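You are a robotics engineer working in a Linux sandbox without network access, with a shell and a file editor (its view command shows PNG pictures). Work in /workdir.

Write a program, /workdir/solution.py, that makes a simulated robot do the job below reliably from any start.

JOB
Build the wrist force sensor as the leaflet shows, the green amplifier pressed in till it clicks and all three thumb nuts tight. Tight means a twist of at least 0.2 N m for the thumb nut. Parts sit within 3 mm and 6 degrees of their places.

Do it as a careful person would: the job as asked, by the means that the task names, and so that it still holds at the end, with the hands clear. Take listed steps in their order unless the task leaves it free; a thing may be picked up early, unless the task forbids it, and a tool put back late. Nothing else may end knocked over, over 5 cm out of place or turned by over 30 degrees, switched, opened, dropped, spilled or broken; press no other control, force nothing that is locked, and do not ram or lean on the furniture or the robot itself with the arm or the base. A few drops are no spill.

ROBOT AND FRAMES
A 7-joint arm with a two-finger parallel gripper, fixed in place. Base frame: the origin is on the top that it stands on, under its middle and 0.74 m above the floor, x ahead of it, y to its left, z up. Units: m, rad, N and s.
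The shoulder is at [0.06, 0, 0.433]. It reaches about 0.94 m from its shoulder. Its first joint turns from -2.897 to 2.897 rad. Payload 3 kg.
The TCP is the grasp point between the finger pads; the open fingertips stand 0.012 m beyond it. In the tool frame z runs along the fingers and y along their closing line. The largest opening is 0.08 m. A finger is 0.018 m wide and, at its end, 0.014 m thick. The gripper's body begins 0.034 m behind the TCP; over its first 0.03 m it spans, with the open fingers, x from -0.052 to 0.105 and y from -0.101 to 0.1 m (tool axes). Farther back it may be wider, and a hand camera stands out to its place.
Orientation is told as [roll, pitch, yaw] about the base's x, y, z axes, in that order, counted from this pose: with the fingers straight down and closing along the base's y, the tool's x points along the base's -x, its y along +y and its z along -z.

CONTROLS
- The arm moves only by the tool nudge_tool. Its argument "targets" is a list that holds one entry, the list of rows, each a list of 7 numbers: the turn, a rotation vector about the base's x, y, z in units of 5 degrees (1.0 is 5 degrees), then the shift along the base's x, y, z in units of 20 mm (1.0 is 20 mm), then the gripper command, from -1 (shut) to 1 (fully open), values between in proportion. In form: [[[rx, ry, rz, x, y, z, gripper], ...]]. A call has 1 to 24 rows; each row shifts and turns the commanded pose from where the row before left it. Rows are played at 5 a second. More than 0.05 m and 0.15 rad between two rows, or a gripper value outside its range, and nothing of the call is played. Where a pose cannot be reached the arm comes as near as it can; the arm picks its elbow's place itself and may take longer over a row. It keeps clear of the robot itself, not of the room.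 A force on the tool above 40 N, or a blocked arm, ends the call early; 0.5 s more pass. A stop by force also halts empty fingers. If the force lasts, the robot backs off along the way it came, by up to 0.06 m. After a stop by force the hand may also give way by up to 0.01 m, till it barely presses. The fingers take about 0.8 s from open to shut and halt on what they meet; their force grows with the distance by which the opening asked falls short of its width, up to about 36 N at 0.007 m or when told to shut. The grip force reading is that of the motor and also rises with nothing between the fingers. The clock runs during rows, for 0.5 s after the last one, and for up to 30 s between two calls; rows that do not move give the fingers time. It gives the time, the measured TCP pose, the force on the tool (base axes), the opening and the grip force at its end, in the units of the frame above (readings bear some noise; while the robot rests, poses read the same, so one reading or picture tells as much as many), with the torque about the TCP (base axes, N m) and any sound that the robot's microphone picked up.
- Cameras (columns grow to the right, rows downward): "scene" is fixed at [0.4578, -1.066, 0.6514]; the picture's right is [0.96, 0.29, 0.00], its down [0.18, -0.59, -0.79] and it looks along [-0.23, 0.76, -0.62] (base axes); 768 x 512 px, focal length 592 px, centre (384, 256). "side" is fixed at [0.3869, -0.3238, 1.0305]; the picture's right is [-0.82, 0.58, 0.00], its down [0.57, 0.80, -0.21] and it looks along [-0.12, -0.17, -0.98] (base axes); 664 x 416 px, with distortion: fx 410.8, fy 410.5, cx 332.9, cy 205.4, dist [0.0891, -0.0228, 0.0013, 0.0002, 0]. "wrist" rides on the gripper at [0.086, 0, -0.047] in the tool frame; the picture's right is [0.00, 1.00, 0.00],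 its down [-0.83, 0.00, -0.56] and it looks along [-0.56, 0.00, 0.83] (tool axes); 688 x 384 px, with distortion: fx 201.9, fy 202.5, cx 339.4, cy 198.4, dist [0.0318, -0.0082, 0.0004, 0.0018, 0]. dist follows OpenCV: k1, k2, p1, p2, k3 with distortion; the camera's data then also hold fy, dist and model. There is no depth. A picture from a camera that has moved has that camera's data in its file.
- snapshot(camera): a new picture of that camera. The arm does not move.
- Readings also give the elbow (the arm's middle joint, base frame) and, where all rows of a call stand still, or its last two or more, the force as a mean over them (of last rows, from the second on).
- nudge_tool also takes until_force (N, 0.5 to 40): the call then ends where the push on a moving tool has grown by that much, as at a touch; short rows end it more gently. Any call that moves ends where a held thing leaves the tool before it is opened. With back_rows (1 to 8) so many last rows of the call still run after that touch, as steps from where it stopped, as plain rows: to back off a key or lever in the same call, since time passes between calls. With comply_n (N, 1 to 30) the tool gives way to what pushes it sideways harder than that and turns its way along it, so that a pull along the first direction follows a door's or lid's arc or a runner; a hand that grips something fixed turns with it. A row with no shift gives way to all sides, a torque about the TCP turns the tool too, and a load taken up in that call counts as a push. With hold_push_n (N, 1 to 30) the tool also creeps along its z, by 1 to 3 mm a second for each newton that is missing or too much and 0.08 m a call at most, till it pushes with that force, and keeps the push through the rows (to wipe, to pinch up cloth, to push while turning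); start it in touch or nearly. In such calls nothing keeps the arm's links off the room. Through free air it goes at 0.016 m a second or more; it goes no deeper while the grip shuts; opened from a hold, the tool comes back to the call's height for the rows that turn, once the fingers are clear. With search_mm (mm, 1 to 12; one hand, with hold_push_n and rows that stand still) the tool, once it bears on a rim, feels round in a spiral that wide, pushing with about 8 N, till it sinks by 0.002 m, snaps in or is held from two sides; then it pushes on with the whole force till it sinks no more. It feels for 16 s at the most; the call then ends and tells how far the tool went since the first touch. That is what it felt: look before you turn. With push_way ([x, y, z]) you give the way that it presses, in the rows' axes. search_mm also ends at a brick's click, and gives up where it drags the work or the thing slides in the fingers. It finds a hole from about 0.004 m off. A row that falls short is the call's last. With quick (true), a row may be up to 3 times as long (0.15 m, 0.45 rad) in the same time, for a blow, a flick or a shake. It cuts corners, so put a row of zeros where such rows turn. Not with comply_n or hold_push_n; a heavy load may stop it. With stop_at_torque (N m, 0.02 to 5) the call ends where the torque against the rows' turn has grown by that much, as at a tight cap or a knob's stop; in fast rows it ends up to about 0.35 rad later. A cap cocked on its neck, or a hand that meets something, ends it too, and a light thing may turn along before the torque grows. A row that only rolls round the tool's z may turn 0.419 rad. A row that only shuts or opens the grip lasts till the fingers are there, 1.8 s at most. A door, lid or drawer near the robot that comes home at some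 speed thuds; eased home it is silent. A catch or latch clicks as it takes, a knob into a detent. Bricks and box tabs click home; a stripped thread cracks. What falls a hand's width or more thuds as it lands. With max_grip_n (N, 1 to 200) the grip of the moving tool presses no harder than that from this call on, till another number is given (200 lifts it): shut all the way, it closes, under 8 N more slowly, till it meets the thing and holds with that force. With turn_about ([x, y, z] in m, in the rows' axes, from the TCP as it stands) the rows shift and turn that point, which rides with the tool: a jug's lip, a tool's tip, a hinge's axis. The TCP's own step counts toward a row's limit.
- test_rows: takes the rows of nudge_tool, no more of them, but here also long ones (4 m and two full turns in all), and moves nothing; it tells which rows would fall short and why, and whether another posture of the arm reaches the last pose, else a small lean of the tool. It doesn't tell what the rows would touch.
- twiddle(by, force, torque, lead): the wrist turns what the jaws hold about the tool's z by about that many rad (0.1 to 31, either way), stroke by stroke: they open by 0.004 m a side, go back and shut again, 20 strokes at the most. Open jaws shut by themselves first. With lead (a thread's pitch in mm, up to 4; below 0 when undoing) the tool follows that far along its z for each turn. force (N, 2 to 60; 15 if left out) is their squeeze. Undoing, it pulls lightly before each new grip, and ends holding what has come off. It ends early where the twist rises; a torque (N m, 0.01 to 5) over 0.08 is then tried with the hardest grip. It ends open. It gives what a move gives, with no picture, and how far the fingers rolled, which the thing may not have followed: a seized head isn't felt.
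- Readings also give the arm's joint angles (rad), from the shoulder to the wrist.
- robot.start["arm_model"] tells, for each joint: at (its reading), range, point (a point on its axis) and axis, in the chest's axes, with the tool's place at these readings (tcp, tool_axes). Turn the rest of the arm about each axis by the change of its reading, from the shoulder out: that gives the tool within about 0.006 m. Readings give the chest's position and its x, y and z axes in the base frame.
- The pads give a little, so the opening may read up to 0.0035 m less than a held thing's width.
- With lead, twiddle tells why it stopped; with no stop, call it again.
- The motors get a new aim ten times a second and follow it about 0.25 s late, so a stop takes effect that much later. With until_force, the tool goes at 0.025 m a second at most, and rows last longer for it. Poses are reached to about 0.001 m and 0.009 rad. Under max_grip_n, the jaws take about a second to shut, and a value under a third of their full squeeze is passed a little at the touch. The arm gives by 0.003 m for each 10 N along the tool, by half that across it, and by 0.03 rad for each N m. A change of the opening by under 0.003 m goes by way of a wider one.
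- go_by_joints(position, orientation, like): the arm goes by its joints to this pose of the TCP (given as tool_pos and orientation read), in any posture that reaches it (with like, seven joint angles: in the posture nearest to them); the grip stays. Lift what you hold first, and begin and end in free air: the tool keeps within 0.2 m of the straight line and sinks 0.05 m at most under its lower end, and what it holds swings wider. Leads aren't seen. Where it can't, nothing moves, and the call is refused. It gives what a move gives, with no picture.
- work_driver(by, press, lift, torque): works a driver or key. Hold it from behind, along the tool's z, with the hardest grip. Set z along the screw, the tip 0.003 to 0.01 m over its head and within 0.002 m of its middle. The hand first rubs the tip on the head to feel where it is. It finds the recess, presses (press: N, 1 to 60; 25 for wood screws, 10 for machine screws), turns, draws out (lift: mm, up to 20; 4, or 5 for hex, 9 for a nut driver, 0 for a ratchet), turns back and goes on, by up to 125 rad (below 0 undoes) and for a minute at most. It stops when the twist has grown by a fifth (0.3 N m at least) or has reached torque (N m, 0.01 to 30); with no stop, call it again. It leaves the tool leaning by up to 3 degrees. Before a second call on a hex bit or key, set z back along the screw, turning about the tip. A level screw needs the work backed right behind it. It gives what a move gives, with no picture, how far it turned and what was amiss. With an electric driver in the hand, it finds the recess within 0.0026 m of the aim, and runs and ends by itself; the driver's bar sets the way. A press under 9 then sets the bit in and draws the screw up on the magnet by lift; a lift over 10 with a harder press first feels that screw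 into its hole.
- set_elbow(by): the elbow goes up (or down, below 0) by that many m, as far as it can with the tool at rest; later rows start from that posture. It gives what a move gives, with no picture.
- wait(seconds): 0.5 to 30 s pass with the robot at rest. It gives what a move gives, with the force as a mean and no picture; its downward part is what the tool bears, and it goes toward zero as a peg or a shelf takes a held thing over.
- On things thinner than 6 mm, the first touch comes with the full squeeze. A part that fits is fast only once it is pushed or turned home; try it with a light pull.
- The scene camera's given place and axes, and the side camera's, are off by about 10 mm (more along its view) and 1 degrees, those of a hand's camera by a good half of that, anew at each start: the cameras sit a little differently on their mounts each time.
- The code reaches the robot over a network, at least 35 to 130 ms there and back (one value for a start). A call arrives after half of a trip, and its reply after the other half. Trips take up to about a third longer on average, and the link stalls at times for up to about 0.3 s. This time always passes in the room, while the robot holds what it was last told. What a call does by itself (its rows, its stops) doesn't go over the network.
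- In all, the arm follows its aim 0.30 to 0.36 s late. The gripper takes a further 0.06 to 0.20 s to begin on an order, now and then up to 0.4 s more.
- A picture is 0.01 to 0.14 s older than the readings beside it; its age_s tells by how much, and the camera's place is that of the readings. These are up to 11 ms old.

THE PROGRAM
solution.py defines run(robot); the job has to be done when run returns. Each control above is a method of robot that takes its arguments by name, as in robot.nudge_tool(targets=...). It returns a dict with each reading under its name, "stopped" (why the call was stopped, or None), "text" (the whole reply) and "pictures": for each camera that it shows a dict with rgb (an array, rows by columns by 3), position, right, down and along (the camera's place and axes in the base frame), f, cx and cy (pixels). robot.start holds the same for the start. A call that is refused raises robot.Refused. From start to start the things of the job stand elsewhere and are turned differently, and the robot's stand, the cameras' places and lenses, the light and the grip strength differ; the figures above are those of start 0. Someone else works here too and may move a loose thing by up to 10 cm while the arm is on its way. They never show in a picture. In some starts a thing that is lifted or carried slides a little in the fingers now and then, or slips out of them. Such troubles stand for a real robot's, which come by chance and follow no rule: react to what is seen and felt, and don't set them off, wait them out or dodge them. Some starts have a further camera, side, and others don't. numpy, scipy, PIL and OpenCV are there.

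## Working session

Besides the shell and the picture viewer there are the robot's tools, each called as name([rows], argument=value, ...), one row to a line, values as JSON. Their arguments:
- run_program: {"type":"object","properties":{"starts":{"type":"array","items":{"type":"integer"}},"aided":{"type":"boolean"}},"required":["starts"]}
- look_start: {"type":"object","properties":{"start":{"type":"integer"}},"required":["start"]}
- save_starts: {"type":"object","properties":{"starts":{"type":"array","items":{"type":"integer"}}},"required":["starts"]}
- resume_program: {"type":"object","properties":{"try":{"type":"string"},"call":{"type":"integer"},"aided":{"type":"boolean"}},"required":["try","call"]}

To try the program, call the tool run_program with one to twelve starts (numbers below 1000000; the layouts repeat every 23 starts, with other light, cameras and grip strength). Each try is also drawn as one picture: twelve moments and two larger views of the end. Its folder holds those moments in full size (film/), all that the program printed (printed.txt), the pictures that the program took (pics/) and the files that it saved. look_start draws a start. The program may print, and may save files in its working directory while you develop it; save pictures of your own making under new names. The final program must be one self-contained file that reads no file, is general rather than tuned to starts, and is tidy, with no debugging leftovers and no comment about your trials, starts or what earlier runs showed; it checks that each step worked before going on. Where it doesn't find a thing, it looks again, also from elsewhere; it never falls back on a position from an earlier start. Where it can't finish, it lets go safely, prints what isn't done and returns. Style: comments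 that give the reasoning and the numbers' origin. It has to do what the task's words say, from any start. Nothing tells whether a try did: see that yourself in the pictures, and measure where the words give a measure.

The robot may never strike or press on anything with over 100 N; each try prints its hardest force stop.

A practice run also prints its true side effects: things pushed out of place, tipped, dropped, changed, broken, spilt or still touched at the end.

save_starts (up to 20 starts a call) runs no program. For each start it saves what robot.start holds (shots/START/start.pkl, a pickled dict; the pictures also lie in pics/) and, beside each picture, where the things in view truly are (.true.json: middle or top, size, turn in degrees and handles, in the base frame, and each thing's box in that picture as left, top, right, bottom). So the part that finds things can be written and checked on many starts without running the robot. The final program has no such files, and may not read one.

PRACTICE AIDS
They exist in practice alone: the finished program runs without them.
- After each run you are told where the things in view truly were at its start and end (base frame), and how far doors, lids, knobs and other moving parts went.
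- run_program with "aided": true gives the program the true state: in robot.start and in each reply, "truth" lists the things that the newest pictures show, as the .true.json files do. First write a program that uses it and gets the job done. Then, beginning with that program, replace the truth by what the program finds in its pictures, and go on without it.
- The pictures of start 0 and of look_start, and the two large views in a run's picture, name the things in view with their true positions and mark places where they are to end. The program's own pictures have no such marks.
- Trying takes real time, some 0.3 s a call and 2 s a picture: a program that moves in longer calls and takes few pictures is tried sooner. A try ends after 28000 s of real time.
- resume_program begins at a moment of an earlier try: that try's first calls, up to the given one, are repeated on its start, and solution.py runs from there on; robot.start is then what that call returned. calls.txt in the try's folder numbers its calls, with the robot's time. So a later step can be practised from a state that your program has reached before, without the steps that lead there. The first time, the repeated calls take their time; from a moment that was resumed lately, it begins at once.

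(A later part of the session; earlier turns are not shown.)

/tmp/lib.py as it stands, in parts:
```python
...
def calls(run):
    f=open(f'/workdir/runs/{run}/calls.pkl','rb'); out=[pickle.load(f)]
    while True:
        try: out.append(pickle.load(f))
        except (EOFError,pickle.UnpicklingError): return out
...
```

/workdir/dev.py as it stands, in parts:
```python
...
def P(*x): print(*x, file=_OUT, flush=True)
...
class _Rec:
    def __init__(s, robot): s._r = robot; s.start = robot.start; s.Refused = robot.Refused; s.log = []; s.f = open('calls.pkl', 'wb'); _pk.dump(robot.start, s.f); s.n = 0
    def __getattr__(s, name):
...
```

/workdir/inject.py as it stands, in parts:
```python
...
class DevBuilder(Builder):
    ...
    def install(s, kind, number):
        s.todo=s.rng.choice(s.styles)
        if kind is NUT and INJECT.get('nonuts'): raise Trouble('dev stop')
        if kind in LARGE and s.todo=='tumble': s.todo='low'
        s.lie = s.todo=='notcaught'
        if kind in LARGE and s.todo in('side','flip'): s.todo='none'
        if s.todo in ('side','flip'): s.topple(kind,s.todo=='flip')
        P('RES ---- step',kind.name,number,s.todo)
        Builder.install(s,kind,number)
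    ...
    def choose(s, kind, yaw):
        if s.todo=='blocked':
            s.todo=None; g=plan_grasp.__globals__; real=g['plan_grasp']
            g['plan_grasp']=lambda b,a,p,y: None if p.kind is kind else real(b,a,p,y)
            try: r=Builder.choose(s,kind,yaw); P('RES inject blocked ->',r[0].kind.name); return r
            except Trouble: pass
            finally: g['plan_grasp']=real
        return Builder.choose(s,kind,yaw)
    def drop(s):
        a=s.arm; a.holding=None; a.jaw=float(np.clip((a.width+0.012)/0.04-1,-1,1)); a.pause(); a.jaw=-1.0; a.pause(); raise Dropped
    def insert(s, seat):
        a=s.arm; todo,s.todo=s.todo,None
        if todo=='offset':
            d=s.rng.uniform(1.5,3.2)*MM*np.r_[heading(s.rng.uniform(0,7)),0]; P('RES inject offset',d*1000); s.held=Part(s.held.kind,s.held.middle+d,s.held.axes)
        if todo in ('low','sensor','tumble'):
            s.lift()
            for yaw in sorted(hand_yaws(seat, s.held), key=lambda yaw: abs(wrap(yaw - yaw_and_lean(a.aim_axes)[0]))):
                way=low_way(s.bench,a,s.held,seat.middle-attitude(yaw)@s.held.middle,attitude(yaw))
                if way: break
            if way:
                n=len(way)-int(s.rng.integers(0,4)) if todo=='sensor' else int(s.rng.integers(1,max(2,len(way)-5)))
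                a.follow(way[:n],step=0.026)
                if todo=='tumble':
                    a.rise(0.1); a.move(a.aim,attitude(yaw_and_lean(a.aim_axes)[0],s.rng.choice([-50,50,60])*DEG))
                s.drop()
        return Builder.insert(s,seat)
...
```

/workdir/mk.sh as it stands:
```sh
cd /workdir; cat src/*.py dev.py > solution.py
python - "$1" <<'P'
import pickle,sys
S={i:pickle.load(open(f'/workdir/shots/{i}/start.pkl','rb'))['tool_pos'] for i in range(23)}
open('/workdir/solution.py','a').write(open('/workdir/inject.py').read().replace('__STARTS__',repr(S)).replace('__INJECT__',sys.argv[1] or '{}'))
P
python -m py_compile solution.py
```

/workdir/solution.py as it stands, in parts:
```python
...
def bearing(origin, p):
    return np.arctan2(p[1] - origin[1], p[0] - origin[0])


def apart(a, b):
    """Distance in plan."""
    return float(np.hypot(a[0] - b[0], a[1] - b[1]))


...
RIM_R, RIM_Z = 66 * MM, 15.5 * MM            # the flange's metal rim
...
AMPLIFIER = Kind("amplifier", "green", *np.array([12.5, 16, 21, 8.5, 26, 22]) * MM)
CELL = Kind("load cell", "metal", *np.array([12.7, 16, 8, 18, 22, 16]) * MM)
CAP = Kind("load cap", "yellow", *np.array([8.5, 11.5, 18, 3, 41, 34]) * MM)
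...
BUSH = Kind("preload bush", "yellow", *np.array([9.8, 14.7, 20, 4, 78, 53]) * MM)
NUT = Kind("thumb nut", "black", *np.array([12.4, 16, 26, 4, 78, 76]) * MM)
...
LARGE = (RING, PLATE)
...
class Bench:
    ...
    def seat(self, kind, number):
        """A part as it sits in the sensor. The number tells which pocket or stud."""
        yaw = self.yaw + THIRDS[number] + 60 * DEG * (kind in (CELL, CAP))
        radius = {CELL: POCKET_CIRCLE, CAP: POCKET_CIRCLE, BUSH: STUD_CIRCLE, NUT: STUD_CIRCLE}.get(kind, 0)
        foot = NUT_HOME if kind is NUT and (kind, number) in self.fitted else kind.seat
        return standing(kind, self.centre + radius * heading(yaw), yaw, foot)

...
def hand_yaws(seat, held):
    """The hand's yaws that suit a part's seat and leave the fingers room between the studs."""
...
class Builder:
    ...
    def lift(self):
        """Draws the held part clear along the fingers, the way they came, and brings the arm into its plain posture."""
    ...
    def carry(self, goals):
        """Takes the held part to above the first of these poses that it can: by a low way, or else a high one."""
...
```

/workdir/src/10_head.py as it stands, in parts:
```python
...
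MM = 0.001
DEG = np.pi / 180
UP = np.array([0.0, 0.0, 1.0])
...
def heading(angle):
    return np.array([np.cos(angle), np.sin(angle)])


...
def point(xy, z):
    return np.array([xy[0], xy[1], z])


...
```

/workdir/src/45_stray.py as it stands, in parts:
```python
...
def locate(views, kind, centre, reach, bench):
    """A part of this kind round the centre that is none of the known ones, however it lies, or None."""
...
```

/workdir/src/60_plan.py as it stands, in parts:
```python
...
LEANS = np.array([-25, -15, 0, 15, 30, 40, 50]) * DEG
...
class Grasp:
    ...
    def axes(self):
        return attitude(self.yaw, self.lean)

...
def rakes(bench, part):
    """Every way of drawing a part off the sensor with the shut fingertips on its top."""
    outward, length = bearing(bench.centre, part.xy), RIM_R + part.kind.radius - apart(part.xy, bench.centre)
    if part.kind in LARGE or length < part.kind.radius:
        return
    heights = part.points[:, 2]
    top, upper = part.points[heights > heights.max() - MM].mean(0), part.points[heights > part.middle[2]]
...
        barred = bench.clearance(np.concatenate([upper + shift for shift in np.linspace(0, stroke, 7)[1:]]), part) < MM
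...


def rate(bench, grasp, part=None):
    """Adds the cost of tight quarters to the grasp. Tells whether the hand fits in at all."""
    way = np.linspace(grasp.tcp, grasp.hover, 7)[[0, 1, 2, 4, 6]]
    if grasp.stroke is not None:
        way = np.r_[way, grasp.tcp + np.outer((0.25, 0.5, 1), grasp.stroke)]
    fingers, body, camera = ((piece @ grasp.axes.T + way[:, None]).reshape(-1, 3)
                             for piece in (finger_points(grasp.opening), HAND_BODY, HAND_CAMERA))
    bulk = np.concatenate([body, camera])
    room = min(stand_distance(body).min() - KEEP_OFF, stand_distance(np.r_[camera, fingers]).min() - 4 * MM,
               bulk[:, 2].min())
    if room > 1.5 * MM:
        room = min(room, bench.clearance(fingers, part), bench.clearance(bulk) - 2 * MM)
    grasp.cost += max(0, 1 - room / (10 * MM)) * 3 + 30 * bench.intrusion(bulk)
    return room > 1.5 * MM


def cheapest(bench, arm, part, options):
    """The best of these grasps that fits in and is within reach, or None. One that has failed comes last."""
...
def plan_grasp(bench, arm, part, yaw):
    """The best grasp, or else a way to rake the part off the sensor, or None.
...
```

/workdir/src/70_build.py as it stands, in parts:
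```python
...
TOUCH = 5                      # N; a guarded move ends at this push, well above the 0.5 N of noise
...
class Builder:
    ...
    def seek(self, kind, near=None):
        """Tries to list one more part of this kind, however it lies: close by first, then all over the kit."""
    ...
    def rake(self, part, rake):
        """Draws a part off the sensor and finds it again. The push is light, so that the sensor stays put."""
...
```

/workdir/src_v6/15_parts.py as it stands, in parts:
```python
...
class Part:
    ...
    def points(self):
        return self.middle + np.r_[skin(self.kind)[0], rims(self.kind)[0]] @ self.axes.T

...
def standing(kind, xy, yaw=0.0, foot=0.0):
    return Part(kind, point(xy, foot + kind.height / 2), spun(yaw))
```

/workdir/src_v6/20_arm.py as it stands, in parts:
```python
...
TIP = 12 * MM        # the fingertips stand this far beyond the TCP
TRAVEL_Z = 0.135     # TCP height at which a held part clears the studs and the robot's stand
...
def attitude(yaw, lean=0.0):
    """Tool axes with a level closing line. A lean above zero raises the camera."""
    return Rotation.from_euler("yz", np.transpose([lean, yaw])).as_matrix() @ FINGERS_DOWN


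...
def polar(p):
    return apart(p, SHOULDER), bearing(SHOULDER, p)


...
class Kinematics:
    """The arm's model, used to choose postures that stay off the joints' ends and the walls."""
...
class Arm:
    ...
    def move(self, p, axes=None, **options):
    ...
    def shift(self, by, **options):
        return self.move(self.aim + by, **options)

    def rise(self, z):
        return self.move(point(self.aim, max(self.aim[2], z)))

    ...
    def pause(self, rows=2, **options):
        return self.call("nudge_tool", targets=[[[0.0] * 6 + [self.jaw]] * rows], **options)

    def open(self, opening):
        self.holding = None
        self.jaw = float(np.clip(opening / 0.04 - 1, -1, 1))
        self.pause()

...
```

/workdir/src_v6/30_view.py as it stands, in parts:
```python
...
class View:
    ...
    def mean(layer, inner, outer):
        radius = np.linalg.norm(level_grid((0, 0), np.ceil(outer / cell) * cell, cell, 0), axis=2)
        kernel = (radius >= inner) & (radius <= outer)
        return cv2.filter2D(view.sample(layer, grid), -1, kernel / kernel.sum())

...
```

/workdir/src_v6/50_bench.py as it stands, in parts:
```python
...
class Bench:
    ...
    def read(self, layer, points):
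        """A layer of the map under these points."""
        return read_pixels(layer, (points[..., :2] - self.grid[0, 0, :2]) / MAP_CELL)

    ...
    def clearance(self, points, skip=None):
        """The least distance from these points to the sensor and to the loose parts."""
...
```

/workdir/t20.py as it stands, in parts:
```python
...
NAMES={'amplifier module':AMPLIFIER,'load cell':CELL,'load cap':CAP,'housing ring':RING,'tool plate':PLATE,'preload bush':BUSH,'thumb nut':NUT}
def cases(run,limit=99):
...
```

```bash
cd /workdir; python - <<'E'
f='src/60_plan.py'; s=open(f).read()
a=s.index("    for aside in np.array([0, 25, -25, 50, -50]) * DEG:"); z=s.index("def rate(bench")
s=s[:a]+'''    for aside in np.array([0, 35, -35]) * DEG:
        stroke = point(heading(outward + aside), 0) * length / np.cos(aside / 2) ** 2
        barred = bench.clearance(np.concatenate([upper + shift for shift in np.linspace(0, stroke, 7)[1:]]), part) < MM
        for yaw, lean, side in product(outward + np.arange(0, 360, 30) * DEG, LEANS[1:4], (0, 1, -1)):
            touch = np.array([-9 * MM * np.sign(lean), 11 * MM * side, TIP])   # on the tips' lowest edge, 28 mm long
            cost = abs(aside) + 4 * abs(lean) + abs(side) + 5 * barred
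            yield Grasp(top - attitude(yaw, lean) @ touch, yaw, lean, 0, 0, cost, stroke=stroke)


'''+s[z:]
open(f,'w').write(s)
E
timeout 560 python t63.py 0 031_start10 > e0.txt & timeout 560 python t63.py 1 030_start2 > e1.txt; wait; cat e0.txt e1.txt
```

```text
031_start10 [ 0.235 -0.395] {'cell pocket': '..rrrrrrrrrr', 'cell side': '.....rrrrrrr', 'cap side': '.XXXrrrrrrrr', 'cap up': '...XXXXXXXXl', 'bush side': '......lrrrrr', 'bush up': '..........rr', 'nut side': '......rrrrrr', 'nut up': '........rrrr'}
10.630304098129272
030_start2 [0.396 0.235] {'cell pocket': '.rrrrrrrrrrr', 'cell side': '.......rrrrr', 'cap side': '.Xrrrrrrrrrr', 'cap up': '.XXXXXXXXXll', 'bush side': '......llrrrr', 'bush up': '...........l', 'nut side': '......rrrrrr', 'nut up': '.....rrrrrrr'}
10.040022134780884
```

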